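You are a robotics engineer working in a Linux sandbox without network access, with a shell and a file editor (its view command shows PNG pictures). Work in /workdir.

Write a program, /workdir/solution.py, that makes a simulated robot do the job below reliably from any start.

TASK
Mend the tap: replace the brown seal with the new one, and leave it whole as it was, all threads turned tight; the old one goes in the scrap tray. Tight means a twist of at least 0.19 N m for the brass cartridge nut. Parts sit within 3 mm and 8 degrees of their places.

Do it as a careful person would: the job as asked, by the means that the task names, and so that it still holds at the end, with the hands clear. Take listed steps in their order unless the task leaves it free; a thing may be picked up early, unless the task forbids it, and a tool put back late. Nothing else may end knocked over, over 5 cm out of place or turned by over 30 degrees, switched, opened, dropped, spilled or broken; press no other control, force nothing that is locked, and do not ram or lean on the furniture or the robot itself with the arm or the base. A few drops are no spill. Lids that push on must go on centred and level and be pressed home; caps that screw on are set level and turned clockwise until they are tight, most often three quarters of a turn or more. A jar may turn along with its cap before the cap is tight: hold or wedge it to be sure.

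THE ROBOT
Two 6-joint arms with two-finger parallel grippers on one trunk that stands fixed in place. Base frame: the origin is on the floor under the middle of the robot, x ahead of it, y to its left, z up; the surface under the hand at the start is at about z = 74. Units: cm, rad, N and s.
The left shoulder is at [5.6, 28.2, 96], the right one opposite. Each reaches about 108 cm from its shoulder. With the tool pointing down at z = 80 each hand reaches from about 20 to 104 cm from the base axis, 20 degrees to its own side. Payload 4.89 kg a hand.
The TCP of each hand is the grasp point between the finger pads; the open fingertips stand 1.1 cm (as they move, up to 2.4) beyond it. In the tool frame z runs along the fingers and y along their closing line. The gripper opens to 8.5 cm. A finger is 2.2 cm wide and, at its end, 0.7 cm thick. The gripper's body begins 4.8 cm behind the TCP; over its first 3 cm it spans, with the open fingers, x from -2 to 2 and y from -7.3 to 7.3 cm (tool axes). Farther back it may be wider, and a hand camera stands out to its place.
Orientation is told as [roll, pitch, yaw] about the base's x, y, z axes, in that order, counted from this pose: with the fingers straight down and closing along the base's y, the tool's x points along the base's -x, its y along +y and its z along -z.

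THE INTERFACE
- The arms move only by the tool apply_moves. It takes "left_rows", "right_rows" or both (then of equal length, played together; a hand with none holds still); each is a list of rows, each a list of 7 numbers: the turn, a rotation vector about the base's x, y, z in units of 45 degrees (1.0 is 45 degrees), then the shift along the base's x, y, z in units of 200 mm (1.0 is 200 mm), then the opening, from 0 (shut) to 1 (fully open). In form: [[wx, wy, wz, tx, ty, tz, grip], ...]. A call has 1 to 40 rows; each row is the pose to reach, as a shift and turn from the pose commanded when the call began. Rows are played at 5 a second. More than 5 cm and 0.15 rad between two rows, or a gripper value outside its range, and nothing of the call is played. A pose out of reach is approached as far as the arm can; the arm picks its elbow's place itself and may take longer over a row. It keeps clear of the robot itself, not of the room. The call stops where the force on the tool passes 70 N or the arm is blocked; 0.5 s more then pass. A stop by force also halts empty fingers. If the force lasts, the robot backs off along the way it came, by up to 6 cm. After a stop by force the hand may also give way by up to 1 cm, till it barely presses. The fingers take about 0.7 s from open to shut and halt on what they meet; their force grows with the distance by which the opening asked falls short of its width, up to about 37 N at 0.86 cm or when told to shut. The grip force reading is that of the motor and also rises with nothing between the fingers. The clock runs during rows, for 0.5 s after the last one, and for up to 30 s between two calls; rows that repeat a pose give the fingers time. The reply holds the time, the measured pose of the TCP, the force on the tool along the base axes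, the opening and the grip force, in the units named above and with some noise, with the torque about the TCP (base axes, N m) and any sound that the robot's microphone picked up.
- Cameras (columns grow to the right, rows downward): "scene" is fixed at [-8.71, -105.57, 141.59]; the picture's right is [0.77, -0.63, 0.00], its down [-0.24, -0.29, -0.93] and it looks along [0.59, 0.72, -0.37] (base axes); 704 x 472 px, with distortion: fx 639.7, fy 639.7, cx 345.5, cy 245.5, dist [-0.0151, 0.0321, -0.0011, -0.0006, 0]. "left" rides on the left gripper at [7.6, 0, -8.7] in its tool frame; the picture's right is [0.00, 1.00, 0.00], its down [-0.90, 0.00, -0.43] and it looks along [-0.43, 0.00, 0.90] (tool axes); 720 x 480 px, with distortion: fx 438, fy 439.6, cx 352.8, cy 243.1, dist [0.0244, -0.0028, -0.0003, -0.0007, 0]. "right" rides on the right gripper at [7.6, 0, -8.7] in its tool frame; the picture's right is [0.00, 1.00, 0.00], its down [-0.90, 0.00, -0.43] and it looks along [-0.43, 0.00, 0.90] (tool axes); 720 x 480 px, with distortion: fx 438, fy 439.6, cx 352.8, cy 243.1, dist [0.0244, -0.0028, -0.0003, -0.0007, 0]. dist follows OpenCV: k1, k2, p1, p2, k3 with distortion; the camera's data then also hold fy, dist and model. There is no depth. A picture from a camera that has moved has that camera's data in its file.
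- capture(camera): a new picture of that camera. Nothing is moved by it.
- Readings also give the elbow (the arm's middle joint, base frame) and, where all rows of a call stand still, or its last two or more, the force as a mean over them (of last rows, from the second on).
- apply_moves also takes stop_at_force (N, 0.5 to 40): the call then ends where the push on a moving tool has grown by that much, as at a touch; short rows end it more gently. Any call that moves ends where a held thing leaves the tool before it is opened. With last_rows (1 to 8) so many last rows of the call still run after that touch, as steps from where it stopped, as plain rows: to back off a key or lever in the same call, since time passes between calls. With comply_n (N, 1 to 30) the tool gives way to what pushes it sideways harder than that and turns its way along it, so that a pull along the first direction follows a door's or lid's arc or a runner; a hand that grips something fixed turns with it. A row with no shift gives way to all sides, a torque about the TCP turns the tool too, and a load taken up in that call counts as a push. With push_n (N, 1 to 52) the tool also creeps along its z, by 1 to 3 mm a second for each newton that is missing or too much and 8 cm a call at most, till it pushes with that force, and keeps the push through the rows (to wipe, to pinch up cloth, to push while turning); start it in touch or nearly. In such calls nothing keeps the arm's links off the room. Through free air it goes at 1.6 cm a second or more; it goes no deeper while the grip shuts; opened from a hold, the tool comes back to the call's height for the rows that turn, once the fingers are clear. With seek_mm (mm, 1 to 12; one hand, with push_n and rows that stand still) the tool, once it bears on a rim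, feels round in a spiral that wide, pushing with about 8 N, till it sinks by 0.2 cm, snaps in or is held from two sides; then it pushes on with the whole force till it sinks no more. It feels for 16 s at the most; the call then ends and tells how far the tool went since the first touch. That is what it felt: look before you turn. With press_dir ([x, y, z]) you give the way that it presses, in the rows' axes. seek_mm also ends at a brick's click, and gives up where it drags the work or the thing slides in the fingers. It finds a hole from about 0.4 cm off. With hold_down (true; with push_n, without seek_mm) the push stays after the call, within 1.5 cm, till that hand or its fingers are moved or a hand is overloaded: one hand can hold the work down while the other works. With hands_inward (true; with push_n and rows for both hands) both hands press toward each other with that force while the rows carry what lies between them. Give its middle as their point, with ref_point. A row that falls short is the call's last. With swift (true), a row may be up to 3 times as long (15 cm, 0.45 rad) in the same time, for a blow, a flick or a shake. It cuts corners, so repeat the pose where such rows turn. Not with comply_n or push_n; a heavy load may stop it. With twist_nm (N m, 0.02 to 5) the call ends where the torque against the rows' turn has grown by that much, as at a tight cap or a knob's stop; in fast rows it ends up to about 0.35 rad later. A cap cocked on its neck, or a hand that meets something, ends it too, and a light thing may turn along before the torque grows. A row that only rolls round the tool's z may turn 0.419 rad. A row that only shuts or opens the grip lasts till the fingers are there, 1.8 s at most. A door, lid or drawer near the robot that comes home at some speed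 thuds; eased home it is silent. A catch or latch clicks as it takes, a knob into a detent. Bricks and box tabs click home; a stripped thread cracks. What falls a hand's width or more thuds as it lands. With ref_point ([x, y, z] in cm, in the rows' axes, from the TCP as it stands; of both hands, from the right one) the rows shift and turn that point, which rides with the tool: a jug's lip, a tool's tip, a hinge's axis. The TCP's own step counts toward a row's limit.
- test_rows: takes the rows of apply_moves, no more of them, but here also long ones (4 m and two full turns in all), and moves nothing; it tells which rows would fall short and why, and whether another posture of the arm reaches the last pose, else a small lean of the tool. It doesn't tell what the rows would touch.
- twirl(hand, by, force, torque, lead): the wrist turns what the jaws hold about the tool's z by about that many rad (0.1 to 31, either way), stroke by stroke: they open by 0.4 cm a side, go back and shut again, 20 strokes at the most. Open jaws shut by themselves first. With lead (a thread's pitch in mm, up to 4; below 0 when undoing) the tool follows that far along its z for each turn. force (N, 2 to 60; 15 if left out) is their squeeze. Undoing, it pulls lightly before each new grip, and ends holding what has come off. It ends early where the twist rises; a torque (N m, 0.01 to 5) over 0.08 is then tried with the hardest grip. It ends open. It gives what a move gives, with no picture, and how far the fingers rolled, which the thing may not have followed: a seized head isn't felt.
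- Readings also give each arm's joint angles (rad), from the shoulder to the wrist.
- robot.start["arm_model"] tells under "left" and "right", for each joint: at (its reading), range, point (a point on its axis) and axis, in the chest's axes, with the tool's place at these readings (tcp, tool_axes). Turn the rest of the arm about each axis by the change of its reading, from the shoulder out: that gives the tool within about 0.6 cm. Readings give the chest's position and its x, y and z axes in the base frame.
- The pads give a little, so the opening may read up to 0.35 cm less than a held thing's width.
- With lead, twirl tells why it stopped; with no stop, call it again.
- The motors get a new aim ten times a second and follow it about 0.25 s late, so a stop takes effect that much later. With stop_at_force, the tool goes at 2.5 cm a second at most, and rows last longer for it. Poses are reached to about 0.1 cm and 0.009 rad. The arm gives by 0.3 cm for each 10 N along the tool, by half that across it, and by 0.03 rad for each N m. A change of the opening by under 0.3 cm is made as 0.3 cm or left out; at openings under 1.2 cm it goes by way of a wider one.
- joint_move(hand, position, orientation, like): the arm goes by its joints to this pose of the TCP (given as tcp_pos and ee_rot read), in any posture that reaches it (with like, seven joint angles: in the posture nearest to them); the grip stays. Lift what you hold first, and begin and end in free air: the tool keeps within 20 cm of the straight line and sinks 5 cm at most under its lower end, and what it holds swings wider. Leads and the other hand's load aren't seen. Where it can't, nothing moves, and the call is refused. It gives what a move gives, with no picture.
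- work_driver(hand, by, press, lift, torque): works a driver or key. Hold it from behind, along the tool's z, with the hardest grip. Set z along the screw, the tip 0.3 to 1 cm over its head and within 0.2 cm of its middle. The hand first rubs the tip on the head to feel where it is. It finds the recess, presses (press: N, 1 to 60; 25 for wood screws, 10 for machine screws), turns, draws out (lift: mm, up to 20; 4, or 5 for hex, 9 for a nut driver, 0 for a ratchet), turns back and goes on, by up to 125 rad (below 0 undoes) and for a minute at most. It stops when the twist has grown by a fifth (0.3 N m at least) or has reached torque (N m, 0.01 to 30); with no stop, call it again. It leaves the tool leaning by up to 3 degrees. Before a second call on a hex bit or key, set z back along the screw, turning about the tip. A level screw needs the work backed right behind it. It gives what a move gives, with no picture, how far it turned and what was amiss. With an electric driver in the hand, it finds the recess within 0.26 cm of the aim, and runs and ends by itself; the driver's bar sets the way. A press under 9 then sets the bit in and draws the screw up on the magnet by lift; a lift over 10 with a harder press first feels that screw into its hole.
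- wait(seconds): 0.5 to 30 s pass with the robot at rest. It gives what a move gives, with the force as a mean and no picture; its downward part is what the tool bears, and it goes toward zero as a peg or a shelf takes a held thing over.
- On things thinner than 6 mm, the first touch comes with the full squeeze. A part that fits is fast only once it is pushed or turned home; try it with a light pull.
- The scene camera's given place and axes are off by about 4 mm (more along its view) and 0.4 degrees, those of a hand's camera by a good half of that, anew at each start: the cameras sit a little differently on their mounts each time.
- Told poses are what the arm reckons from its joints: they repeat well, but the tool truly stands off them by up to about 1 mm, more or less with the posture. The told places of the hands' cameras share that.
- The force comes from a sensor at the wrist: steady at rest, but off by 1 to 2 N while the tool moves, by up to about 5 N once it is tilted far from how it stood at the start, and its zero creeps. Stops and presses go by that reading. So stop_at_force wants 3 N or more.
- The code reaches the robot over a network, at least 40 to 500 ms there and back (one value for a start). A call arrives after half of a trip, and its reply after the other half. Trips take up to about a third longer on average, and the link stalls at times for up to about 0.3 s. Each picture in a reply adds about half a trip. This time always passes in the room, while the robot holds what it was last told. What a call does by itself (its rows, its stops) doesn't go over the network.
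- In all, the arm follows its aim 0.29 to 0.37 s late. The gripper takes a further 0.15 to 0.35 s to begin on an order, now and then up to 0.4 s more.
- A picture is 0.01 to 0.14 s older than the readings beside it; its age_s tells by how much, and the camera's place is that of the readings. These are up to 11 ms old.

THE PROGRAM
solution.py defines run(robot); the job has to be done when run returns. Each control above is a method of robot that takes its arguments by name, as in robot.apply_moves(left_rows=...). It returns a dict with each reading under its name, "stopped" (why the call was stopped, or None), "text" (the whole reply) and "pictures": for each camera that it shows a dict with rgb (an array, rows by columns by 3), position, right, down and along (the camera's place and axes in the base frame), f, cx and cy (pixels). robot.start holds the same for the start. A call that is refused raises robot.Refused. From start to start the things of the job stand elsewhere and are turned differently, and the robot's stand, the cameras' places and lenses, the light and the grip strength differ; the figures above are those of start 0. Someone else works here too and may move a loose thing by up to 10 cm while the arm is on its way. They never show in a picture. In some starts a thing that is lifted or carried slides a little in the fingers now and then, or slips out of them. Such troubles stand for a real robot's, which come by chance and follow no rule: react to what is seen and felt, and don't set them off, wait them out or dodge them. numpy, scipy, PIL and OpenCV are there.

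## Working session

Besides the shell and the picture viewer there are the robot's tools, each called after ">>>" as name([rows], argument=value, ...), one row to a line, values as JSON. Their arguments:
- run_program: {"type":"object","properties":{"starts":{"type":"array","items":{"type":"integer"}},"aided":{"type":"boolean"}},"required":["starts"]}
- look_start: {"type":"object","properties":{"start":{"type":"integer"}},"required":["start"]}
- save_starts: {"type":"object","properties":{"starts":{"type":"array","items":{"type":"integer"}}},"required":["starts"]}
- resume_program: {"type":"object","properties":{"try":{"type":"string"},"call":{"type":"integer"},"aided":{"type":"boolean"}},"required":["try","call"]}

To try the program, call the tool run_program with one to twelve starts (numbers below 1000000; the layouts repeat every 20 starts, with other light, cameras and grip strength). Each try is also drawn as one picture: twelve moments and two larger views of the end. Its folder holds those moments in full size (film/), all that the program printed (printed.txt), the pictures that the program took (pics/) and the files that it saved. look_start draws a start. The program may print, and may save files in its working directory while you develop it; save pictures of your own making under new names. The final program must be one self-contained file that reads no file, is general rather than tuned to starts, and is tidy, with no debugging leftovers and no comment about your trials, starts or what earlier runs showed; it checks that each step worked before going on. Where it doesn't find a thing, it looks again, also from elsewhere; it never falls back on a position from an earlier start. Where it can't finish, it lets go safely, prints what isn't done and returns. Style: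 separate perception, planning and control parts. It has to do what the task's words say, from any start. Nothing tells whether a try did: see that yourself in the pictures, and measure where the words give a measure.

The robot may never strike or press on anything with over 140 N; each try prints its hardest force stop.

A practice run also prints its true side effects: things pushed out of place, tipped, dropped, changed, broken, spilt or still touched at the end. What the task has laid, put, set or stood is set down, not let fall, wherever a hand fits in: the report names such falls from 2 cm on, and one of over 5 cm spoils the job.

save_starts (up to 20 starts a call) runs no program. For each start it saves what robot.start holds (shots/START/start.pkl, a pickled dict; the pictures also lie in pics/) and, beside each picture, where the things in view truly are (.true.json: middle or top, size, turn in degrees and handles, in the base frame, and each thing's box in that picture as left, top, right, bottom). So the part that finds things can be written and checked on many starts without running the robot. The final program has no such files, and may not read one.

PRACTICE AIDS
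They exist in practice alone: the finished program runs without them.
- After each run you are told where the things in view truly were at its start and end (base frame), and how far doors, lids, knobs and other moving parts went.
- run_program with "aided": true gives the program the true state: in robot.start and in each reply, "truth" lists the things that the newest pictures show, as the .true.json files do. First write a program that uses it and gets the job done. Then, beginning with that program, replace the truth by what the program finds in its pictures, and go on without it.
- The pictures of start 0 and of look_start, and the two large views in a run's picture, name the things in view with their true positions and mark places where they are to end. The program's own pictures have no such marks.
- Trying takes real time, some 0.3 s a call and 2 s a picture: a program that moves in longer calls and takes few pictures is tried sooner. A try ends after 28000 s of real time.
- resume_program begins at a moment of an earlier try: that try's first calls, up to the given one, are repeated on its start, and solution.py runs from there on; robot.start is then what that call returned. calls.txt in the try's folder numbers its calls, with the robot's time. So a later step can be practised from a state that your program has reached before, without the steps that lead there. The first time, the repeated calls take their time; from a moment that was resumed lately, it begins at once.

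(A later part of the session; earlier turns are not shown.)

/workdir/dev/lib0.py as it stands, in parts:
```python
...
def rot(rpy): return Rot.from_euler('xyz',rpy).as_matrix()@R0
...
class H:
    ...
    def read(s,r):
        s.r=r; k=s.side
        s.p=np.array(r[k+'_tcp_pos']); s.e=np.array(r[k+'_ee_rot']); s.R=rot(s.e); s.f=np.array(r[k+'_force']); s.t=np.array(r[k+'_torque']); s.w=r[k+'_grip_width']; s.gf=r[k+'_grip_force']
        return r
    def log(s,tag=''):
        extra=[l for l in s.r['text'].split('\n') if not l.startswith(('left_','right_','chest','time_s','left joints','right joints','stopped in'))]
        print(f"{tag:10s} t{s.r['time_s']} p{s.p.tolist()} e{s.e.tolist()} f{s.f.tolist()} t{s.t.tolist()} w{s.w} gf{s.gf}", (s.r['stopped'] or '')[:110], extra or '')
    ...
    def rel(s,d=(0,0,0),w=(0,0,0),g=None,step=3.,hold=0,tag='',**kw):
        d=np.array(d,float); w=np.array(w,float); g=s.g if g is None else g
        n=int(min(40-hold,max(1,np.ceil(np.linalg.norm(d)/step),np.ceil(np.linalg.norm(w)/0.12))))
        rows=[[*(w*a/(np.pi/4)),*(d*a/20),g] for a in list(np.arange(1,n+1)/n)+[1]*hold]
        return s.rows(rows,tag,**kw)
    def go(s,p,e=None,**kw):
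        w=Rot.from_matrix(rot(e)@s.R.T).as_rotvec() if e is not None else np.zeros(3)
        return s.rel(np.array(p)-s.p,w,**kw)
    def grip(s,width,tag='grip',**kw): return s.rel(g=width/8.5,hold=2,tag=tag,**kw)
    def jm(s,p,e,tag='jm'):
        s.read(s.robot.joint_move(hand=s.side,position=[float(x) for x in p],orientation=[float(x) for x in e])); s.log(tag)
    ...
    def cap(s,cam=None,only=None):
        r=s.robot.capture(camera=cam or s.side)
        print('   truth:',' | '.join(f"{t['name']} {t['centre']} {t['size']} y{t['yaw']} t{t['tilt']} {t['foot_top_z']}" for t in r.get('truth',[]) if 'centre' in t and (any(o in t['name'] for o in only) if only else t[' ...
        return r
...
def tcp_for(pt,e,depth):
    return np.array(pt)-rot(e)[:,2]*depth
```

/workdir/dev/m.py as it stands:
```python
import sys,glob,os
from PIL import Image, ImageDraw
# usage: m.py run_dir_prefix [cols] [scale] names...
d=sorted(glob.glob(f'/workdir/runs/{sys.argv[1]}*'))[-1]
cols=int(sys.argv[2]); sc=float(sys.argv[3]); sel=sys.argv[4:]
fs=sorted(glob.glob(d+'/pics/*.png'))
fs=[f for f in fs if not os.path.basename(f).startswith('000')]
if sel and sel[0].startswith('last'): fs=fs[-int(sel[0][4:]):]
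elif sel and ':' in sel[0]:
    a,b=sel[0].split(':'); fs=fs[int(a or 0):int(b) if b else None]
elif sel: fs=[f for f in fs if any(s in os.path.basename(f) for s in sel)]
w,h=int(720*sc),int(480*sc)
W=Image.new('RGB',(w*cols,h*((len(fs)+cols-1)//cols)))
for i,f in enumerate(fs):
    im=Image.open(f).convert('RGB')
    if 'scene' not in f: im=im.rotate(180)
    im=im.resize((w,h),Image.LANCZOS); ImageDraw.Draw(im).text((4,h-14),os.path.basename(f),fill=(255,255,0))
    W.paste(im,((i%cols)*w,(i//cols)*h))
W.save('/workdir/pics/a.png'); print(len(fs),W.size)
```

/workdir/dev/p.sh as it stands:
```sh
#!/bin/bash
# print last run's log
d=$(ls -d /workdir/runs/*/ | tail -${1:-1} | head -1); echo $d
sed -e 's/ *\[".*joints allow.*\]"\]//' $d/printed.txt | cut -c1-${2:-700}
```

View /workdir/pics/a.png

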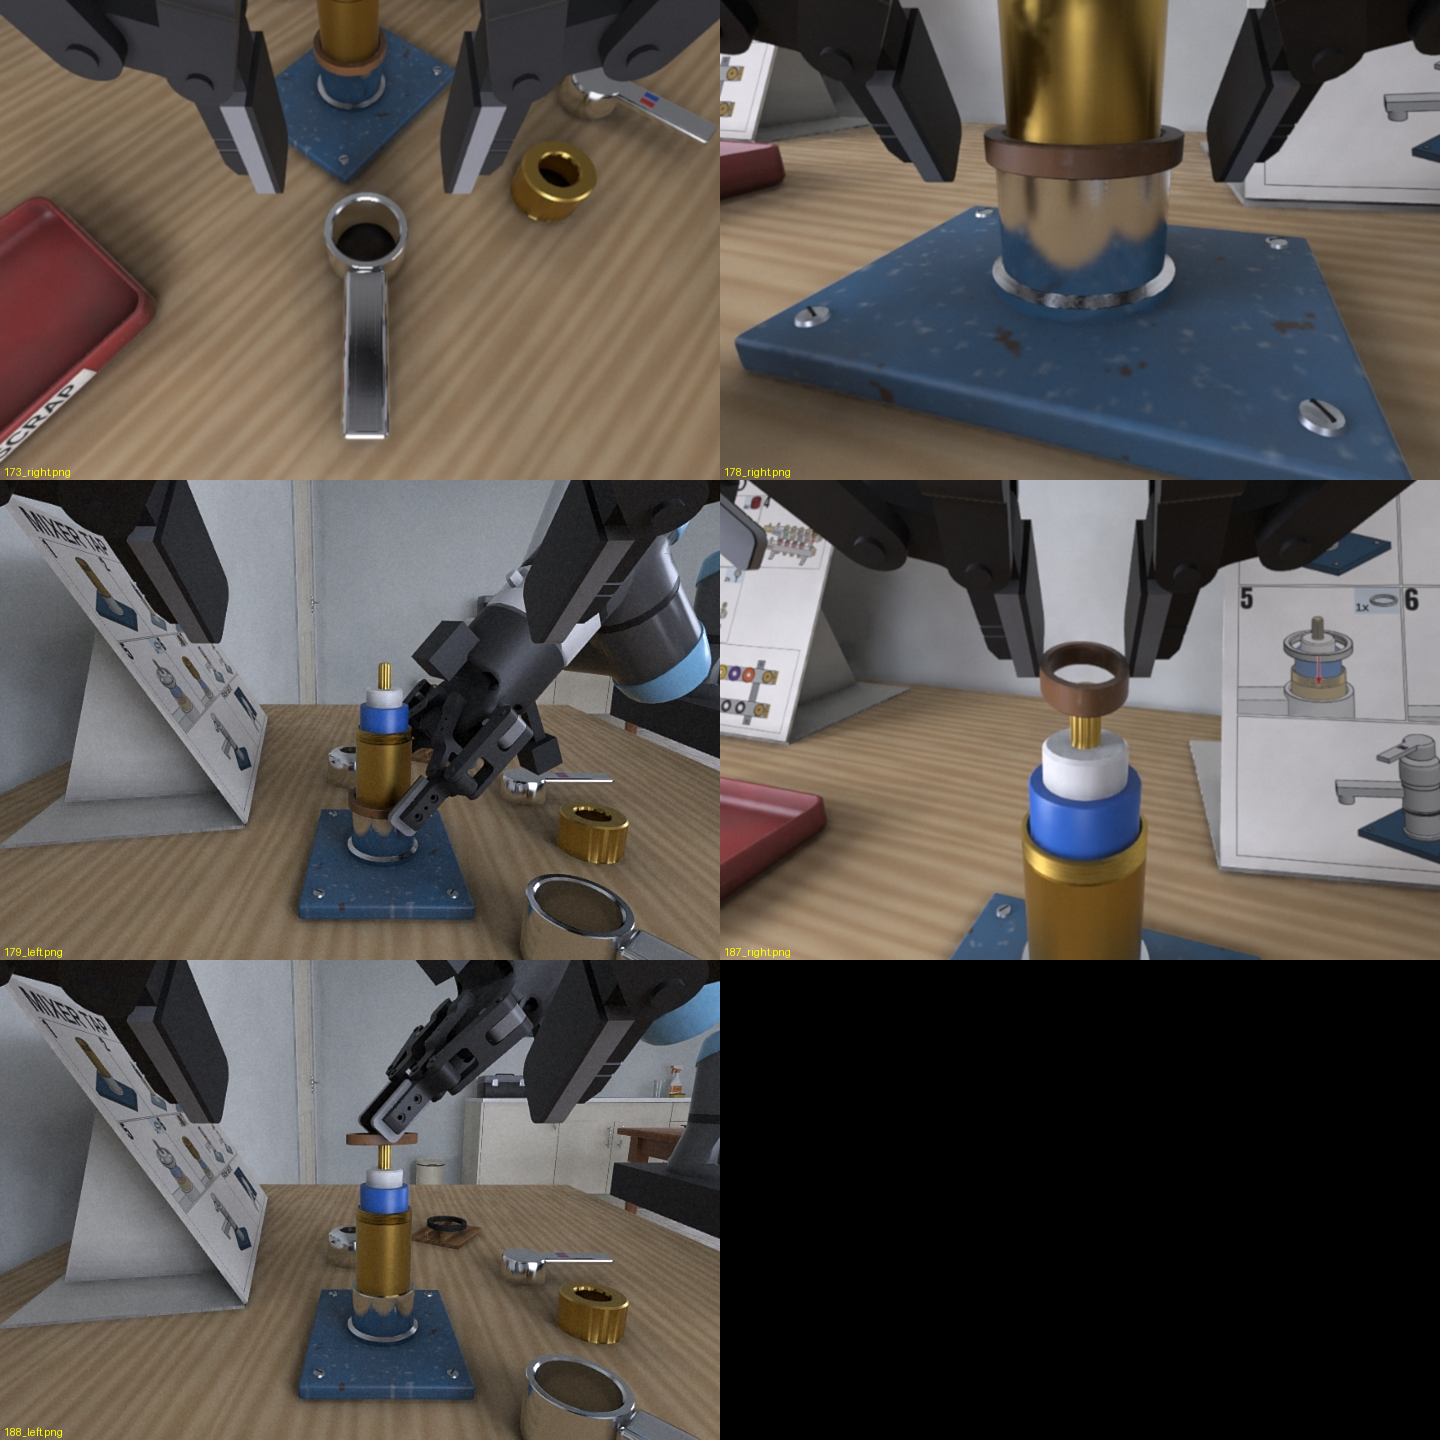

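```bash
cd /workdir; cat > dev/e.py <<'EOF'
def run(robot):
    R=H(robot,'right'); L=H(robot,'left')
    c=np.array([62.98,-0.95])
    L.jm([c[0]-5,c[1]+50,110],[0,0,0])
    R.rel([0,0,4])
    R.go([65,28,95])
    R.go([65,28,79])
    R.rel([0,0,-3],step=0.2,stop_at_force=4)
    R.cap(only=['brown'])
    R.grip(6.3)
    R.go([65,28,98])
    R.cap(only=['brown'])
    e=[0,-0.75,0.0]
    pt=np.array([53.5,-27.1,75.75])
    R.go(tcp_for(pt+[0,0,22],e,1.2),e,g=7/8.5)
    R.go(tcp_for(pt+[0,0,4],e,1.2),e,g=7/8.5)
    R.go(tcp_for(pt,e,1.2),e,step=0.5,stop_at_force=4)
    R.cap(only=['new'])
    for w in (5.4,5.05,4.7,4.35,4.0,3.6):
        R.grip(w)
    R.cap(only=['new'])
    R.grip(6)
    R.grip(5.0)
    R.rel([0,0,5],step=1,hold=2)
    R.cap(only=['new'])
    L.jm([c[0]+1,c[1]+19,93],[0,-0.9,-1.57])
    R.go(tcp_for(pt+[0,0,17],e,1.2),e)
    R.go(tcp_for([*c,92],e,1.2),e)
    R.cap(only=['new']); L.cap(only=['new'])
    R.go(tcp_for([*c,78.5],e,1.2),e,step=0.4,stop_at_force=4)
    R.cap(only=['new']); L.cap(only=['new'])
EOF
cat dev/lib0.py dev/e.py > solution.py
```

```text
(no output)
```

>>> resume_program(try="010_start3", call=149, aided=true)

```text
start 3: the program ran to its end; ended at 426 s after 32 calls; force stops 0; side effects: none; picture: runs/011_start3/film.png
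truly, at the start (base frame, cm): new seal middle [53.5, -27.1, 75.7], turned -123.0 degrees; chrome spout middle [60.0, 2.6, 81.0], turned -140.0 degrees; white bearing ring middle [63.0, -1.0, 83.2], turned -90.0 degrees; chrome dome middle [63.0, -1.0, 85.4], turned -90.0 degrees; tap lever middle [59.7, -1.0, 88.7], turned -90.0 degrees; brown seal middle [63.0, -1.0, 79.0], turned -90.0 degrees; scrap tray top [66.0, 29.0, 74.4], turned -90.0 degrees; seal rest middle [53.5, -27.1, 74.7], turned -123.0 degrees; scrap tray middle [66.0, 29.0, 75.2], turned -90.0 degrees; tap leaflet middle [88.0, -25.1, 87.3], turned -80.0 degrees
truly, at the end (base frame, cm): new seal middle [56.7, -19.6, 74.7], turned -128.0 degrees; chrome spout middle [50.0, 12.5, 75.7], turned -140.0 degrees; white bearing ring middle [66.0, -27.0, 74.3], turned -89.0 degrees; chrome dome middle [65.9, -18.0, 75.8], turned -90.0 degrees; blue cartridge middle [63.0, -1.0, 86.0], turned -90.0 degrees; brass cartridge nut middle [46.1, -3.0, 75.5], turned -4.0 degrees; tap lever middle [44.7, -13.0, 75.3], turned -90.0 degrees; brown seal middle [66.1, 28.2, 74.7], turned -90.0 degrees; scrap tray top [66.0, 29.0, 74.4], turned -90.0 degrees; scrap tray middle [66.0, 29.0, 75.2], turned -90.0 degrees; seal rest middle [53.8, -27.1, 74.7], turned -158.0 degrees; tap leaflet middle [88.0, -25.1, 87.3], turned -80.0 degrees; brass air vent middle [62.6, 55.9, 79.1], turned -90.0 degrees; flow meter middle [56.2, 55.9, 79.3], turned -90.0 degrees
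 w7.01 gf0.1  
           t386.9 p[52.73, -27.03, 80.65] e[-0.005, -0.752, -0.002] f[-0.8, 1.8, 0.1] t[-0.22, -0.11, -0.16] w7.01 gf0.0  
           t389.9 p[52.66, -27.18, 76.76] e[0.005, -0.745, -0.002] f[-0.5, 1.9, -1.0] t[-0.23, -0.17, -0.21] w7.01 gf0.1 stopped in row 9 (right hand): the force on the tool changed by as much as was asked; the commanded pose now l 
   truth: new seal [53.2, -26.9, 75.7] [5.3, 5.3, 0.7] y-125.0 t0 [75.4, 76.1]
grip       t392.2 p[52.64, -27.2, 76.85] e[0.005, -0.745, -0.002] f[-1.1, 1.4, 1.4] t[-0.15, -0.28, -0.09] w5.44 gf0.9  
grip       t394.4 p[52.62, -27.2, 76.89] e[0.003, -0.749, 0.0] f[-0.8, 1.2, 4.3] t[-0.18, -0.22, -0.12] w4.99 gf2.6  
grip       t396.3 p[52.61, -27.18, 76.94] e[0.004, -0.75, 0.002] f[-0.8, 1.3, 4.3] t[-0.15, -0.25, -0.09] w4.61 gf2.3  
grip       t398.2 p[52.62, -27.2, 76.95] e[0.004, -0.749, 0.004] f[-1.4, 1.4, 6.2] t[-0.17, -0.24, -0.16] w4.45 gf1.2  
grip       t400.1 p[52.64, -27.14, 77.0] e[0.003, -0.75, 0.003] f[-2.2, 0.3, 6.2] t[-0.14, -0.27, -0.12] w4.0 gf2.5  
grip       t402.0 p[52.62, -27.14, 77.04] e[0.003, -0.752, -0.004] f[-0.7, 0.7, 7.9] t[-0.19, -0.33, -0.08] w3.49 gf6.9  
   truth: new seal [53.5, -27.2, 75.7] [5.3, 5.3, 0.7] y-142.0 t0 [75.4, 76.1]
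grip       t404.7 p[52.6, -27.15, 77.05] e[0.003, -0.752, -0.002] f[-0.6, 0.9, -1.7] t[-0.11, -0.26, -0.09] w6.02 gf0.0  
grip       t406.7 p[52.6, -27.15, 77.05] e[0.003, -0.752, -0.002] f[-0.9, 0.9, -1.6] t[-0.12, -0.31, -0.1] w5.06 gf0.4  
           t409.0 p[52.7, -27.15, 81.71] e[0.007, -0.743, -0.003] f[-1.1, 1.6, -1.0] t[-0.16, -0.25, -0.17] w5.06 gf0.0  
   truth: new seal [53.5, -27.2, 80.0] [5.3, 5.3, 0.7] y-142.0 t1 [79.6, 80.4]
jm         t412.0 p[64.0, 18.06, 93.03] e[-0.003, -0.901, -1.571] f[1.8, -0.9, 1.4] t[0.22, 0.13, -0.14] w8.51 gf0.0  
           t413.8 p[52.66, -27.13, 93.72] e[-0.002, -0.75, 0.004] f[-0.7, 1.5, -1.2] t[-0.18, -0.23, -0.19] w5.06 gf0.7  
           t416.7 p[62.12, -0.9, 92.88] e[-0.003, -0.75, 0.004] f[-1.5, 0.8, -0.8] t[-0.1, -0.27, -0.08] w4.99 gf0.1  ['heard: thud']
   truth: new seal [56.7, -19.6, 74.7] [5.3, 5.3, 0.7] y-128.0 t7 [73.9, 75.4]
   truth: new seal [56.7, -19.6, 74.7] [5.3, 5.3, 0.7] y-128.0 t7 [73.9, 75.4]
           t425.1 p[62.15, -1.0, 79.36] e[0.0, -0.75, -0.007] f[-1.1, 1.1, -0.7] t[-0.14, -0.21, -0.1] w4.99 gf0.1  
   truth: new seal [56.7, -19.6, 74.7] [5.3, 5.3, 0.7] y-128.0 t7 [73.9, 75.4]
   truth: new seal [56.7, -19.6, 74.7] [5.3, 5.3, 0.7] y-128.0 t7 [73.9, 75.4]
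```

```bash
cd /workdir; python3 dev/m.py 011 3 0.8 last9; tail -1 runs/011*/calls.txt; dev/p.sh 1 200 | head -22
```

```text
9 (1728, 1152)
181 425.8 s capture
/workdir/runs/011_start3/
jm         t364.6 p[57.94, 49.1, 110.01] e[-0.002, -0.003, -0.003] f[0.0, -0.4, -0.7] t[0.08, -0.01, 0.01] w8.51 gf0.1  
           t366.0 p[62.16, -1.23, 95.81] e[0.005, -0.75, 0.293] f[-0.7, 0.7, -0.5] t[-0.07, -0.16, -0.11] w2.53 gf36.1  
           t369.1 p[65.03, 27.99, 94.96] e[0.005, -0.75, 0.293] f[-1.7, 1.4, 0.1] t[-0.18, -0.24, -0.19] w2.53 gf36.3  
           t371.2 p[65.05, 28.06, 79.01] e[0.005, -0.75, 0.293] f[-1.4, 0.9, -1.1] t[-0.08, -0.27, -0.12] w2.53 gf35.6  
           t374.6 p[65.05, 28.05, 77.0] e[0.005, -0.752, 0.293] f[-1.1, 0.7, 0.4] t[-0.06, -0.28, -0.09] w2.53 gf35.8 stopped in row 13 (right hand): the force on the tool changed by as much as was as
   truth: brown seal [66.1, 28.3, 74.8] [5.3, 5.3, 0.7] y-90.0 t1 [74.4, 75.2]
grip       t377.1 p[65.05, 28.05, 77.01] e[0.005, -0.75, 0.293] f[-1.3, 0.5, -0.6] t[-0.04, -0.26, -0.09] w6.34 gf0.1  
           t379.5 p[64.98, 28.04, 97.99] e[0.005, -0.75, 0.293] f[-1.7, 0.7, -0.3] t[-0.11, -0.24, -0.17] w6.34 gf0.1  
   truth: brown seal [66.1, 28.2, 74.7] [5.3, 5.3, 0.7] y-90.0 t0 [74.4, 75.1]
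           t384.6 p[52.63, -27.15, 98.63] e[-0.002, -0.754, 0.007] f[-1.1, 1.1, -1.0] t[-0.13, -0.24, -0.13] w7.01 gf0.1  
           t386.9 p[52.73, -27.03, 80.65] e[-0.005, -0.752, -0.002] f[-0.8, 1.8, 0.1] t[-0.22, -0.11, -0.16] w7.01 gf0.0  
           t389.9 p[52.66, -27.18, 76.76] e[0.005, -0.745, -0.002] f[-0.5, 1.9, -1.0] t[-0.23, -0.17, -0.21] w7.01 gf0.1 stopped in row 9 (right hand): the force on the tool changed by as much as was 
   truth: new seal [53.2, -26.9, 75.7] [5.3, 5.3, 0.7] y-125.0 t0 [75.4, 76.1]
grip       t392.2 p[52.64, -27.2, 76.85] e[0.005, -0.745, -0.002] f[-1.1, 1.4, 1.4] t[-0.15, -0.28, -0.09] w5.44 gf0.9  
grip       t394.4 p[52.62, -27.2, 76.89] e[0.003, -0.749, 0.0] f[-0.8, 1.2, 4.3] t[-0.18, -0.22, -0.12] w4.99 gf2.6  
grip       t396.3 p[52.61, -27.18, 76.94] e[0.004, -0.75, 0.002] f[-0.8, 1.3, 4.3] t[-0.15, -0.25, -0.09] w4.61 gf2.3  
grip       t398.2 p[52.62, -27.2, 76.95] e[0.004, -0.749, 0.004] f[-1.4, 1.4, 6.2] t[-0.17, -0.24, -0.16] w4.45 gf1.2  
grip       t400.1 p[52.64, -27.14, 77.0] e[0.003, -0.75, 0.003] f[-2.2, 0.3, 6.2] t[-0.14, -0.27, -0.12] w4.0 gf2.5  
grip       t402.0 p[52.62, -27.14, 77.04] e[0.003, -0.752, -0.004] f[-0.7, 0.7, 7.9] t[-0.19, -0.33, -0.08] w3.49 gf6.9  
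   truth: new seal [53.5, -27.2, 75.7] [5.3, 5.3, 0.7] y-142.0 t0 [75.4, 76.1]
grip       t404.7 p[52.6, -27.15, 77.05] e[0.003, -0.752, -0.002] f[-0.6, 0.9, -1.7] t[-0.11, -0.26, -0.09] w6.02 gf0.0  
```

View /workdir/pics/a.png

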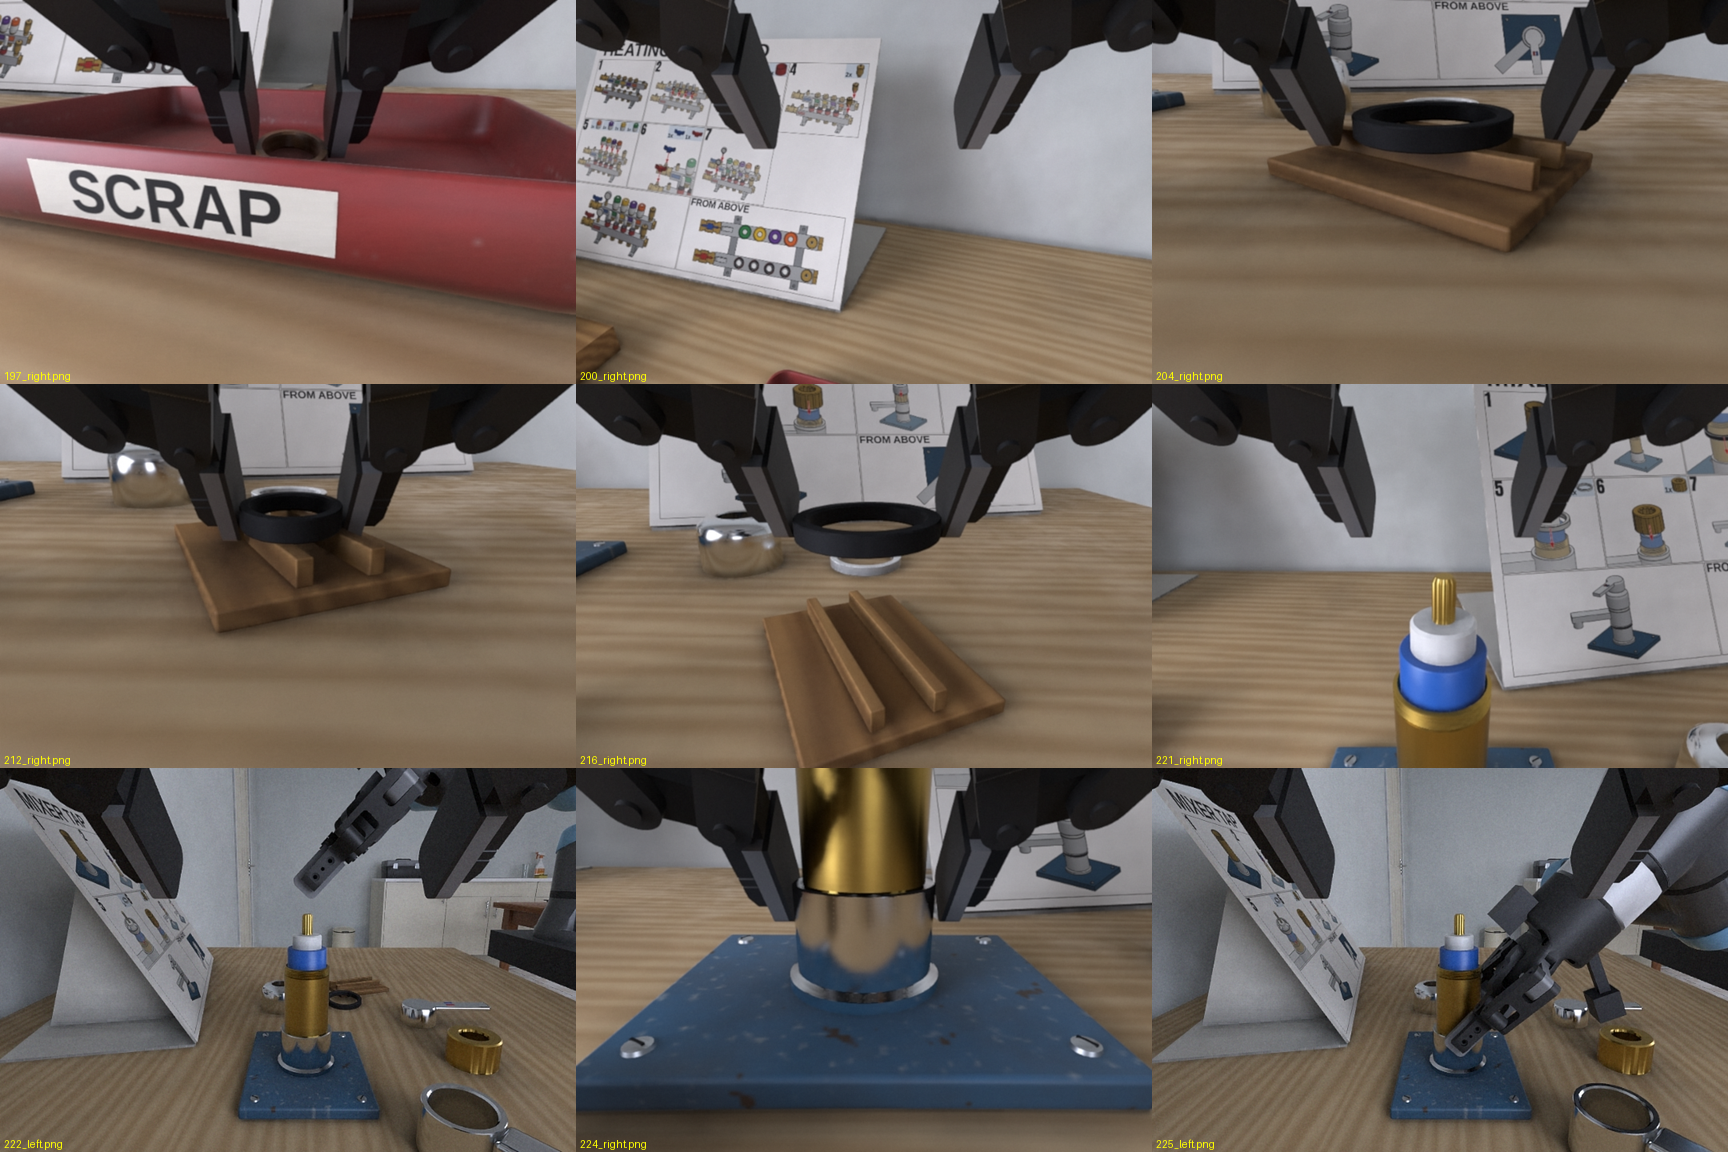

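```bash
cd /workdir; sed -n 156,162p runs/011*/calls.txt; cat > dev/e.py <<'EOF'
def run(robot):
    R=H(robot,'right'); L=H(robot,'left')
    c=np.array([62.98,-0.95])
    e=[0,-0.72,0.995]
    pt=np.array([53.5,-27.1,75.85])
    R.go(tcp_for(pt+[0,0,22],e,1.2),e,g=7/8.5)
    R.go(tcp_for(pt+[0,0,2],e,1.2),e,g=7/8.5)
    R.go(tcp_for(pt+[0,0,0.15],e,1.2),e,step=0.5,stop_at_force=4)
    R.cap(only=['new'])
    for w in (5.4,5.05,4.7):
        R.grip(w)
    R.rel([0,0,5],step=0.5,hold=2)
    R.cap(only=['new'])
    for w in (4.35,4.0,3.6,3.2,2.8,3.6,4.3,4.7):
        R.grip(w)
    R.cap(only=['new'])
    L.jm([c[0]+1,c[1]+19,93],[0,-0.9,-1.57])
    R.go(tcp_for(pt+[0,0,17],e,1.2),e,step=1)
    R.cap(only=['new'])
    R.go(tcp_for([*c,92],e,1.2),e,step=1)
    R.cap(only=['new']); L.cap(only=['new'])
EOF
cat dev/lib0.py dev/e.py > solution.py
```

```text
156 377.1 s apply_moves
157 379.5 s apply_moves
158 379.7 s capture
159 384.6 s apply_moves
160 386.9 s apply_moves
161 389.9 s apply_moves
162 390.2 s capture
```

>>> resume_program(try="011_start3", call=158, aided=true)

```text
start 3: the program ran to its end; ended at 427 s after 24 calls; force stops 0; side effects: none; picture: runs/012_start3/film.png
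truly, at the start (base frame, cm): new seal middle [53.5, -27.1, 75.7], turned -123.0 degrees; chrome spout middle [60.0, 2.6, 81.0], turned -140.0 degrees; white bearing ring middle [63.0, -1.0, 83.2], turned -90.0 degrees; chrome dome middle [63.0, -1.0, 85.4], turned -90.0 degrees; tap lever middle [59.7, -1.0, 88.7], turned -90.0 degrees; brown seal middle [63.0, -1.0, 79.0], turned -90.0 degrees; scrap tray top [66.0, 29.0, 74.4], turned -90.0 degrees; seal rest middle [53.5, -27.1, 74.7], turned -123.0 degrees; scrap tray middle [66.0, 29.0, 75.2], turned -90.0 degrees; tap leaflet middle [88.0, -25.1, 87.3], turned -80.0 degrees
truly, at the end (base frame, cm): new seal middle [53.5, -27.1, 75.7], turned -123.0 degrees; chrome spout middle [50.0, 12.5, 75.7], turned -140.0 degrees; white bearing ring middle [66.0, -27.0, 74.3], turned -89.0 degrees; chrome dome middle [65.9, -18.0, 75.8], turned -90.0 degrees; blue cartridge middle [63.0, -1.0, 86.0], turned -90.0 degrees; brass cartridge nut middle [46.1, -3.0, 75.5], turned -4.0 degrees; tap lever middle [44.7, -13.0, 75.3], turned -90.0 degrees; brown seal middle [66.1, 28.2, 74.7], turned -90.0 degrees; scrap tray top [66.0, 29.0, 74.4], turned -90.0 degrees; scrap tray middle [66.0, 29.0, 75.2], turned -90.0 degrees; seal rest middle [53.5, -27.1, 74.7], turned -123.0 degrees; tap leaflet middle [88.0, -25.1, 87.3], turned -80.0 degrees; brass air vent middle [62.6, 55.9, 79.1], turned -90.0 degrees; flow meter middle [56.2, 55.9, 79.3], turned -90.0 degrees; dial thermometer middle [69.2, 58.5, 77.8], turned -90.0 degrees
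        t387.1 p[53.07, -27.77, 78.77] e[0.0, -0.715, 1.0] f[-0.6, 0.7, 1.3] t[-0.27, -0.06, -0.12] w7.01 gf0.1  
           t388.8 p[53.06, -27.8, 76.88] e[0.0, -0.714, 0.992] f[-1.2, 0.5, 1.0] t[-0.2, -0.15, -0.15] w7.01 gf0.1  
   truth: new seal [53.5, -27.1, 75.7] [5.3, 5.3, 0.7] y-123.0 t0 [75.4, 76.1]
grip       t391.1 p[53.05, -27.8, 76.88] e[0.0, -0.716, 0.991] f[-1.4, 0.5, 1.2] t[-0.21, -0.17, -0.16] w5.41 gf0.0  
grip       t392.6 p[53.04, -27.8, 76.93] e[0.002, -0.716, 0.991] f[-1.3, 0.1, 2.8] t[-0.21, -0.14, -0.18] w4.96 gf1.2  
grip       t395.2 p[53.11, -27.8, 77.0] e[0.0, -0.717, 0.993] f[-0.9, -0.6, 5.6] t[-0.12, -0.15, -0.15] w4.42 gf1.9  
           t398.5 p[53.09, -27.79, 81.91] e[0.002, -0.717, 0.992] f[-1.4, 0.8, 0.7] t[-0.2, -0.2, -0.2] w4.77 gf0.1  
   truth: new seal [53.5, -27.1, 75.7] [5.3, 5.3, 0.7] y-123.0 t0 [75.4, 76.1]
grip       t400.4 p[53.09, -27.79, 81.91] e[0.002, -0.717, 0.992] f[-1.3, 0.6, 0.5] t[-0.17, -0.18, -0.2] w4.35 gf0.0  
grip       t401.9 p[53.09, -27.79, 81.91] e[0.002, -0.717, 0.992] f[-1.2, 0.9, 0.5] t[-0.2, -0.18, -0.19] w4.03 gf0.1  
grip       t403.6 p[53.09, -27.79, 81.91] e[0.002, -0.717, 0.992] f[-1.2, 0.7, 0.7] t[-0.2, -0.17, -0.18] w3.65 gf0.0  
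grip       t405.6 p[53.09, -27.79, 81.91] e[0.002, -0.717, 0.992] f[-1.1, 0.9, 0.6] t[-0.21, -0.17, -0.18] w3.17 gf0.1  
grip       t407.1 p[53.09, -27.79, 81.91] e[0.002, -0.717, 0.992] f[-1.1, 0.8, 0.5] t[-0.2, -0.18, -0.19] w2.75 gf0.1  
grip       t409.0 p[53.09, -27.79, 81.91] e[0.002, -0.717, 0.992] f[-1.4, 0.6, 0.4] t[-0.16, -0.2, -0.19] w3.65 gf0.1  
grip       t410.9 p[53.09, -27.79, 81.91] e[0.002, -0.717, 0.992] f[-1.2, 0.9, 0.7] t[-0.23, -0.16, -0.19] w4.35 gf0.1  
grip       t412.5 p[53.09, -27.79, 81.91] e[0.002, -0.717, 0.992] f[-1.4, 0.7, 0.8] t[-0.2, -0.19, -0.2] w4.77 gf0.1  
   truth: new seal [53.5, -27.1, 75.7] [5.3, 5.3, 0.7] y-123.0 t0 [75.4, 76.1]
jm         t415.5 p[64.02, 18.01, 93.04] e[-0.002, -0.897, -1.567] f[2.0, -1.5, 0.8] t[0.19, 0.18, -0.2] w8.51 gf0.0  
           t418.9 p[53.1, -27.78, 93.75] e[0.002, -0.717, 0.992] f[-1.9, 0.4, 0.9] t[-0.17, -0.24, -0.22] w4.77 gf0.1  
   truth: new seal [53.5, -27.1, 75.7] [5.3, 5.3, 0.7] y-123.0 t0 [75.4, 76.1]
           t425.8 p[62.48, -1.61, 92.88] e[-0.002, -0.724, 0.995] f[-1.4, 0.2, 1.8] t[-0.24, -0.15, -0.16] w4.77 gf0.0  
   truth: new seal [53.5, -27.1, 75.7] [5.3, 5.3, 0.7] y-123.0 t0 [75.4, 76.1]
   truth: new seal [53.5, -27.1, 75.7] [5.3, 5.3, 0.7] y-123.0 t0 [75.4, 76.1]
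```

```bash
cd /workdir; python3 dev/m.py 012 3 0.8 last6; tail -1 runs/012*/calls.txt; dev/p.sh 1 200 | head -8
```

```text
6 (1728, 768)
182 426.5 s capture
/workdir/runs/012_start3/
           t384.8 p[53.02, -27.78, 98.73] e[-0.003, -0.73, 0.996] f[-1.5, 0.8, 2.1] t[-0.33, -0.1, -0.21] w7.01 gf0.1  
           t387.1 p[53.07, -27.77, 78.77] e[0.0, -0.715, 1.0] f[-0.6, 0.7, 1.3] t[-0.27, -0.06, -0.12] w7.01 gf0.1  
           t388.8 p[53.06, -27.8, 76.88] e[0.0, -0.714, 0.992] f[-1.2, 0.5, 1.0] t[-0.2, -0.15, -0.15] w7.01 gf0.1  
   truth: new seal [53.5, -27.1, 75.7] [5.3, 5.3, 0.7] y-123.0 t0 [75.4, 76.1]
grip       t391.1 p[53.05, -27.8, 76.88] e[0.0, -0.716, 0.991] f[-1.4, 0.5, 1.2] t[-0.21, -0.17, -0.16] w5.41 gf0.0  
grip       t392.6 p[53.04, -27.8, 76.93] e[0.002, -0.716, 0.991] f[-1.3, 0.1, 2.8] t[-0.21, -0.14, -0.18] w4.96 gf1.2  
grip       t395.2 p[53.11, -27.8, 77.0] e[0.0, -0.717, 0.993] f[-0.9, -0.6, 5.6] t[-0.12, -0.15, -0.15] w4.42 gf1.9  
```

View /workdir/pics/a.png

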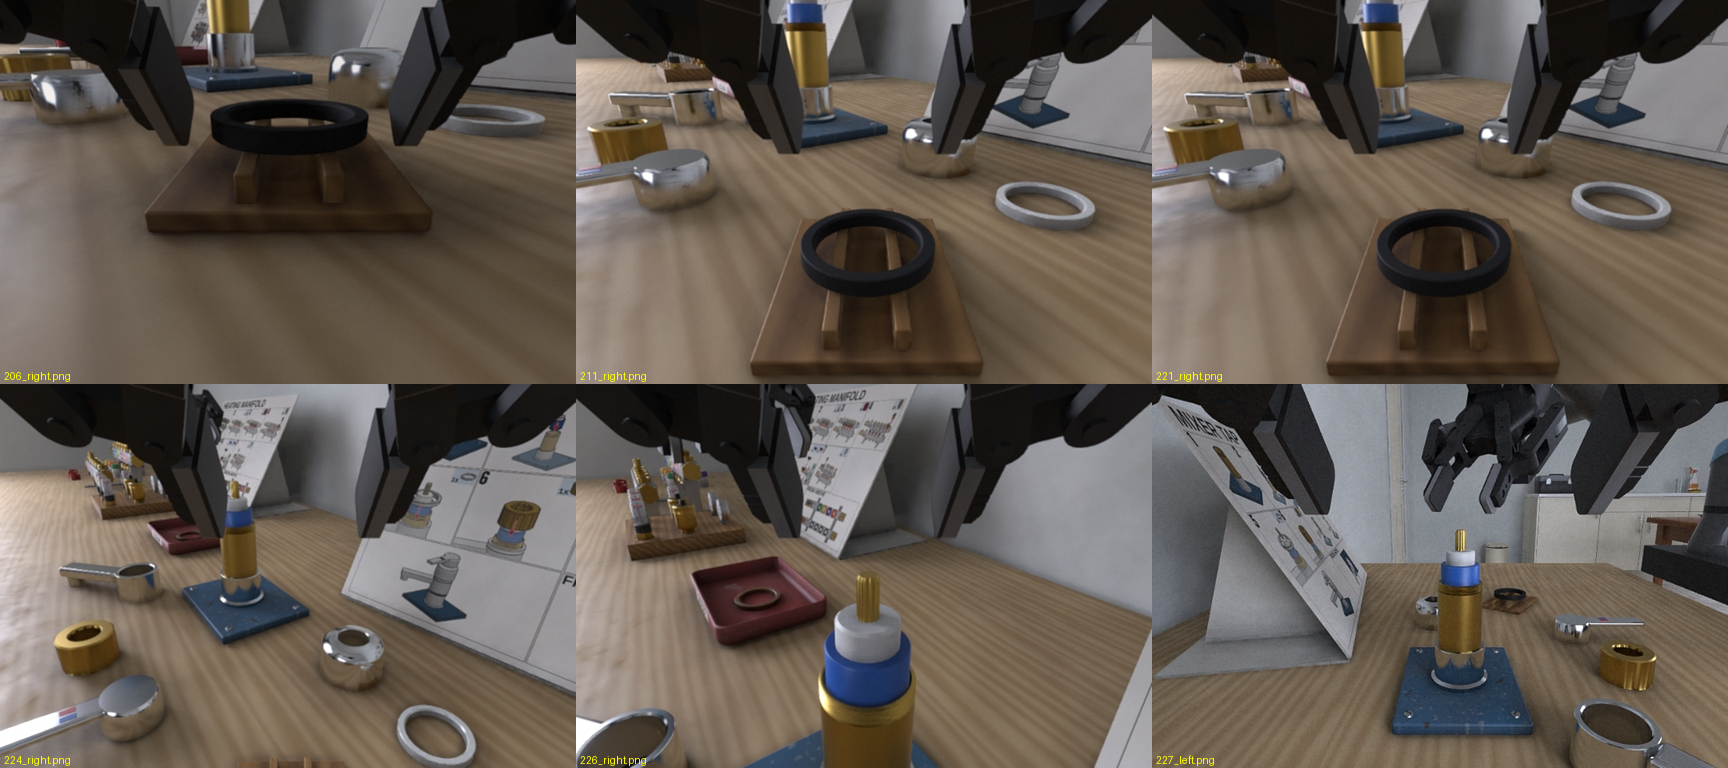

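```bash
cd /workdir; cat >> dev/lib0.py <<'EOF'
def tcp_at(pt,e,off):
    return np.array(pt)-rot(e)@np.array(off)
EOF
cat > dev/e.py <<'EOF'
def run(robot):
    R=H(robot,'right'); L=H(robot,'left')
    c=np.array([62.98,-0.95])
    e=[0,-0.8,0.995]; off=[0.45,0,1.45]
    pt=np.array([53.5,-27.1,75.75])
    R.go(tcp_at(pt+[0,0,22],e,off),e,g=7/8.5)
    R.go(tcp_at(pt+[0,0,2],e,off),e,g=7/8.5)
    R.go(tcp_at(pt,e,off),e,step=0.5,stop_at_force=4)
    for w in (5.4,5.05,4.7):
        R.grip(w)
    R.cap(only=['new'])
    R.rel([0,0,1],step=0.5,hold=2)
    R.cap(only=['new'])
    for w in (4.35,4.0,3.6,3.2,2.8,3.6,4.3,4.7):
        R.grip(w)
        if w==2.8: R.cap(only=['new'])
    R.cap(only=['new'])
    R.go(tcp_at(pt+[0,0,17],e,off),e,step=1)
    R.cap(only=['new'])
    R.go(tcp_at([*c,92],e,off),e,step=1)
    R.cap(only=['new'])
EOF
cat dev/lib0.py dev/e.py > solution.py
```

```text
(no output)
```

>>> resume_program(try="011_start3", call=158, aided=true)

```text
start 3: the program ran to its end; ended at 424 s after 23 calls; force stops 0; side effects: none; picture: runs/013_start3/film.png
truly, at the start (base frame, cm): new seal middle [53.5, -27.1, 75.7], turned -123.0 degrees; chrome spout middle [60.0, 2.6, 81.0], turned -140.0 degrees; white bearing ring middle [63.0, -1.0, 83.2], turned -90.0 degrees; chrome dome middle [63.0, -1.0, 85.4], turned -90.0 degrees; tap lever middle [59.7, -1.0, 88.7], turned -90.0 degrees; brown seal middle [63.0, -1.0, 79.0], turned -90.0 degrees; scrap tray top [66.0, 29.0, 74.4], turned -90.0 degrees; seal rest middle [53.5, -27.1, 74.7], turned -123.0 degrees; scrap tray middle [66.0, 29.0, 75.2], turned -90.0 degrees; tap leaflet middle [88.0, -25.1, 87.3], turned -80.0 degrees
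truly, at the end (base frame, cm): new seal middle [53.6, -27.2, 75.7], turned -123.0 degrees; chrome spout middle [50.0, 12.5, 75.7], turned -140.0 degrees; white bearing ring middle [66.0, -27.0, 74.3], turned -89.0 degrees; chrome dome middle [65.9, -18.0, 75.8], turned -90.0 degrees; blue cartridge middle [63.0, -1.0, 86.0], turned -90.0 degrees; brass cartridge nut middle [46.1, -3.0, 75.5], turned -4.0 degrees; tap lever middle [44.7, -13.0, 75.3], turned -90.0 degrees; brown seal middle [66.1, 28.2, 74.7], turned -90.0 degrees; scrap tray top [66.0, 29.0, 74.4], turned -90.0 degrees; flow meter middle [56.2, 55.9, 79.3], turned -90.0 degrees; brass air vent middle [62.6, 55.9, 79.1], turned -90.0 degrees; seal rest middle [53.5, -27.0, 74.7], turned -123.0 degrees; flow meter middle [56.2, 62.5, 79.3], turned -90.0 degrees; brass air vent middle [62.6, 62.5, 79.1], turned -90.0 degrees; dial thermometer middle [69.2, 58.5, 77.8], turned -90.0 degrees; tap leaflet middle [88.0, -25.1, 87.3], turned -80.0 degrees
[53.1, -27.72, 79.08] e[-0.002, -0.792, 0.993] f[-0.6, 0.8, 1.3] t[-0.28, -0.06, -0.14] w7.01 gf0.0  
           t388.8 p[53.11, -27.77, 77.03] e[-0.007, -0.803, 1.005] f[-1.3, 0.7, 1.1] t[-0.22, -0.15, -0.19] w7.01 gf0.0  
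grip       t390.7 p[53.1, -27.77, 77.02] e[-0.007, -0.803, 1.005] f[-1.4, 0.7, 1.2] t[-0.23, -0.14, -0.2] w5.41 gf0.1  
grip       t392.2 p[53.1, -27.77, 77.02] e[-0.007, -0.803, 1.005] f[-1.4, 0.5, 1.2] t[-0.23, -0.14, -0.18] w5.12 gf0.8  
grip       t394.8 p[53.09, -27.78, 77.03] e[-0.007, -0.803, 1.005] f[-1.3, 0.7, 1.9] t[-0.27, -0.09, -0.17] w4.54 gf0.1  
   truth: new seal [53.5, -27.1, 75.7] [5.3, 5.3, 0.7] y-123.0 t0 [75.4, 76.1]
           t396.9 p[53.09, -27.77, 77.99] e[-0.007, -0.803, 1.005] f[-2.0, 0.5, 0.7] t[-0.17, -0.23, -0.25] w4.74 gf1.0  
   truth: new seal [53.5, -27.2, 75.9] [5.3, 5.3, 0.7] y-123.0 t0 [75.6, 76.3]
grip       t399.2 p[53.09, -27.77, 77.99] e[-0.007, -0.803, 1.005] f[-1.9, 0.7, 0.9] t[-0.21, -0.23, -0.25] w4.35 gf2.1  
grip       t401.1 p[53.09, -27.77, 77.99] e[-0.007, -0.803, 1.005] f[-2.3, 0.6, 1.4] t[-0.2, -0.23, -0.26] w3.97 gf1.0  
grip       t403.0 p[53.09, -27.77, 77.99] e[-0.007, -0.803, 1.005] f[-2.1, 0.5, 0.9] t[-0.19, -0.24, -0.26] w3.55 gf2.4  
grip       t404.9 p[53.09, -27.77, 78.0] e[-0.007, -0.803, 1.005] f[-1.9, 0.7, 1.2] t[-0.22, -0.21, -0.25] w3.2 gf3.8  
grip       t406.1 p[53.09, -27.77, 78.01] e[-0.007, -0.803, 1.005] f[-1.8, 0.9, 1.4] t[-0.24, -0.22, -0.26] w2.91 gf8.2 stopped in row 2 (right hand): the held thing left the tool; the commanded pose is now the measured one 
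   truth: new seal [53.5, -27.1, 75.7] [5.3, 5.3, 0.7] y-123.0 t0 [75.4, 76.1]
grip       t408.4 p[53.09, -27.77, 78.01] e[-0.007, -0.803, 1.005] f[-1.8, 1.0, 1.0] t[-0.25, -0.22, -0.26] w3.65 gf2.5  
grip       t410.3 p[53.08, -27.77, 78.01] e[-0.007, -0.803, 1.005] f[-1.9, 1.0, 0.6] t[-0.21, -0.24, -0.26] w4.42 gf1.6  
grip       t411.8 p[53.09, -27.77, 78.01] e[-0.007, -0.803, 1.005] f[-2.0, 1.1, 0.7] t[-0.24, -0.24, -0.27] w4.74 gf1.3  
   truth: new seal [53.5, -27.2, 75.8] [5.3, 5.3, 0.7] y-123.0 t0 [75.4, 76.1]
           t416.5 p[53.05, -27.7, 94.11] e[0.004, -0.801, 0.997] f[-1.5, 1.2, 1.8] t[-0.33, -0.13, -0.25] w4.67 gf0.1  
   truth: new seal [53.6, -27.2, 75.7] [5.3, 5.3, 0.7] y-123.0 t0 [75.4, 76.1]
           t423.4 p[62.63, -1.54, 93.35] e[-0.003, -0.798, 0.997] f[-1.7, 1.2, 1.3] t[-0.28, -0.18, -0.28] w4.67 gf0.1  
   truth: new seal [53.6, -27.2, 75.7] [5.3, 5.3, 0.7] y-123.0 t0 [75.4, 76.1]
```

```bash
cd /workdir; python3 dev/m.py 013 3 0.7 last6; tail -22 runs/013*/calls.txt | tr '\n' ';'; dev/p.sh 1 200 | head -5
```

```text
6 (1509, 672)
160 387.1 s apply_moves;161 388.8 s apply_moves;162 390.7 s apply_moves;163 392.2 s apply_moves;164 394.8 s apply_moves;165 395.1 s capture;166 396.9 s apply_moves;167 397.1 s capture;168 399.2 s apply_moves;169 401.1 s apply_moves;170 403.0 s apply_moves;171 404.9 s apply_moves;172 406.1 s apply_moves;173 406.3 s capture;174 408.4 s apply_moves;175 410.3 s apply_moves;176 411.8 s apply_moves;177 412.1 s capture;178 416.5 s apply_moves;179 416.8 s capture;180 423.4 s apply_moves;181 423.7 s capture;/workdir/runs/013_start3/
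           t384.8 p[53.05, -27.68, 99.12] e[0.002, -0.806, 0.997] f[-1.6, 0.9, 2.2] t[-0.36, -0.09, -0.24] w7.01 gf0.0  
           t387.1 p[53.1, -27.72, 79.08] e[-0.002, -0.792, 0.993] f[-0.6, 0.8, 1.3] t[-0.28, -0.06, -0.14] w7.01 gf0.0  
           t388.8 p[53.11, -27.77, 77.03] e[-0.007, -0.803, 1.005] f[-1.3, 0.7, 1.1] t[-0.22, -0.15, -0.19] w7.01 gf0.0  
grip       t390.7 p[53.1, -27.77, 77.02] e[-0.007, -0.803, 1.005] f[-1.4, 0.7, 1.2] t[-0.23, -0.14, -0.2] w5.41 gf0.1  
```

View /workdir/pics/a.png

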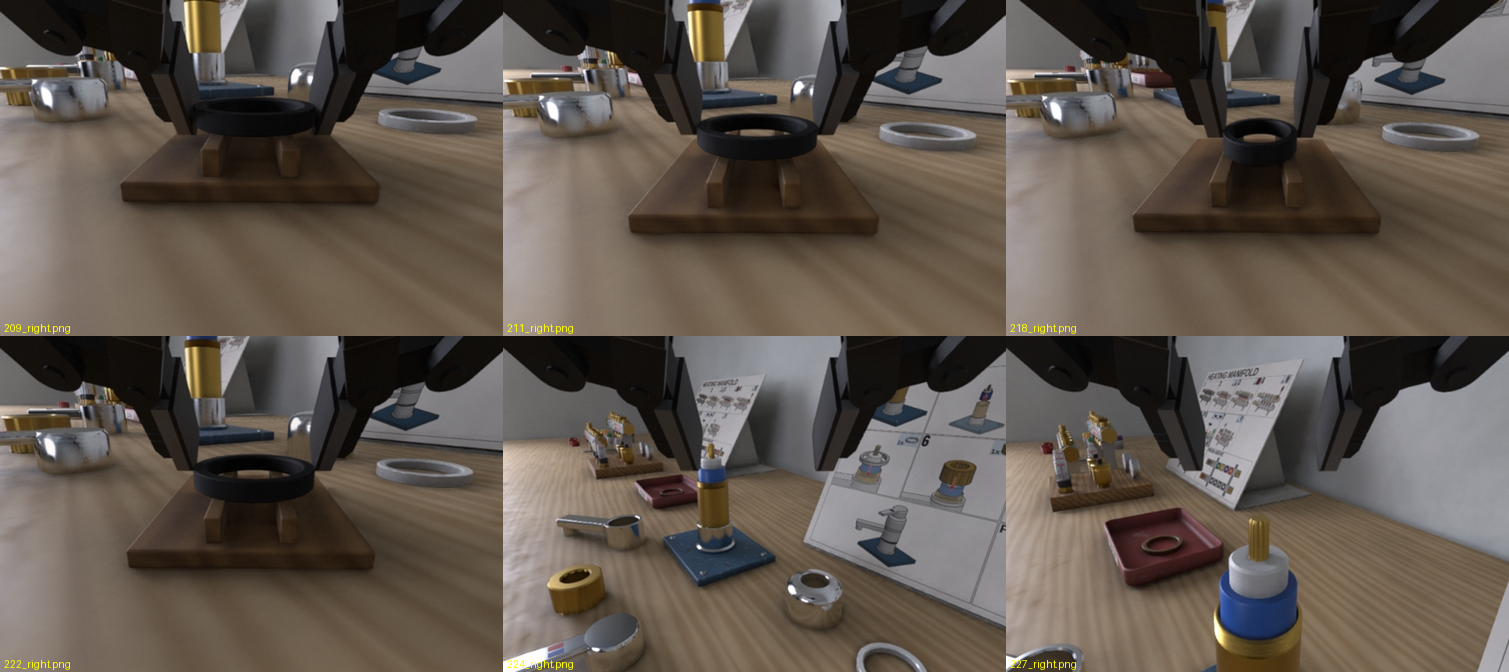

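```bash
cd /workdir; python3 - <<'EOF'
s=open('dev/lib0.py').read()
s=s.replace("""    def log(s,tag=''):
""","""    watch=None
    def log(s,tag=''):
        if s.watch:
            T=[t for t in s.r.get('truth',[]) if s.watch in t['name'] and 'centre' in t]
            tt=f"{T[0]['centre']} tilt{T[0]['tilt']} intool{np.round(s.R.T@(np.array(T[0]['centre'])-s.p),2)} dz{T[0]['centre'][2]-s.p[2]:.2f}" if T else None
            print(f"{tag:6s} t{s.r['time_s']} z{s.p[2]} f{s.f.tolist()} ask{s.g*8.5:.2f} w{s.w} gf{s.gf}",tt,(s.r['stopped'] or '')[:70]); return
""")
open('dev/lib0.py','w').write(s)
EOF
sed -n 139,148p runs/010*/calls.txt | tr '\n' ';'
cat > dev/e.py <<'EOF'
def run(robot):
    R=H(robot,'right'); L=H(robot,'left')
    R.watch='brown'
    R.g=0
    R.cap(only=['brown'])
    for i in range(10):
        R.rel([0,0,0.8],step=0.4,hold=1)
    for w in (3.0,3.5,4.0,4.5,4.85,5.15):
        R.grip(w)
    R.cap(only=['brown'])
EOF
cat dev/lib0.py dev/e.py > solution.py
```

```text
139 344.0 s capture;140 344.4 s capture;141 346.5 s apply_moves;142 348.0 s apply_moves;143 349.9 s apply_moves;144 351.6 s apply_moves;145 353.1 s apply_moves;146 355.4 s apply_moves;147 361.2 s apply_moves;148 361.4 s capture;
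```

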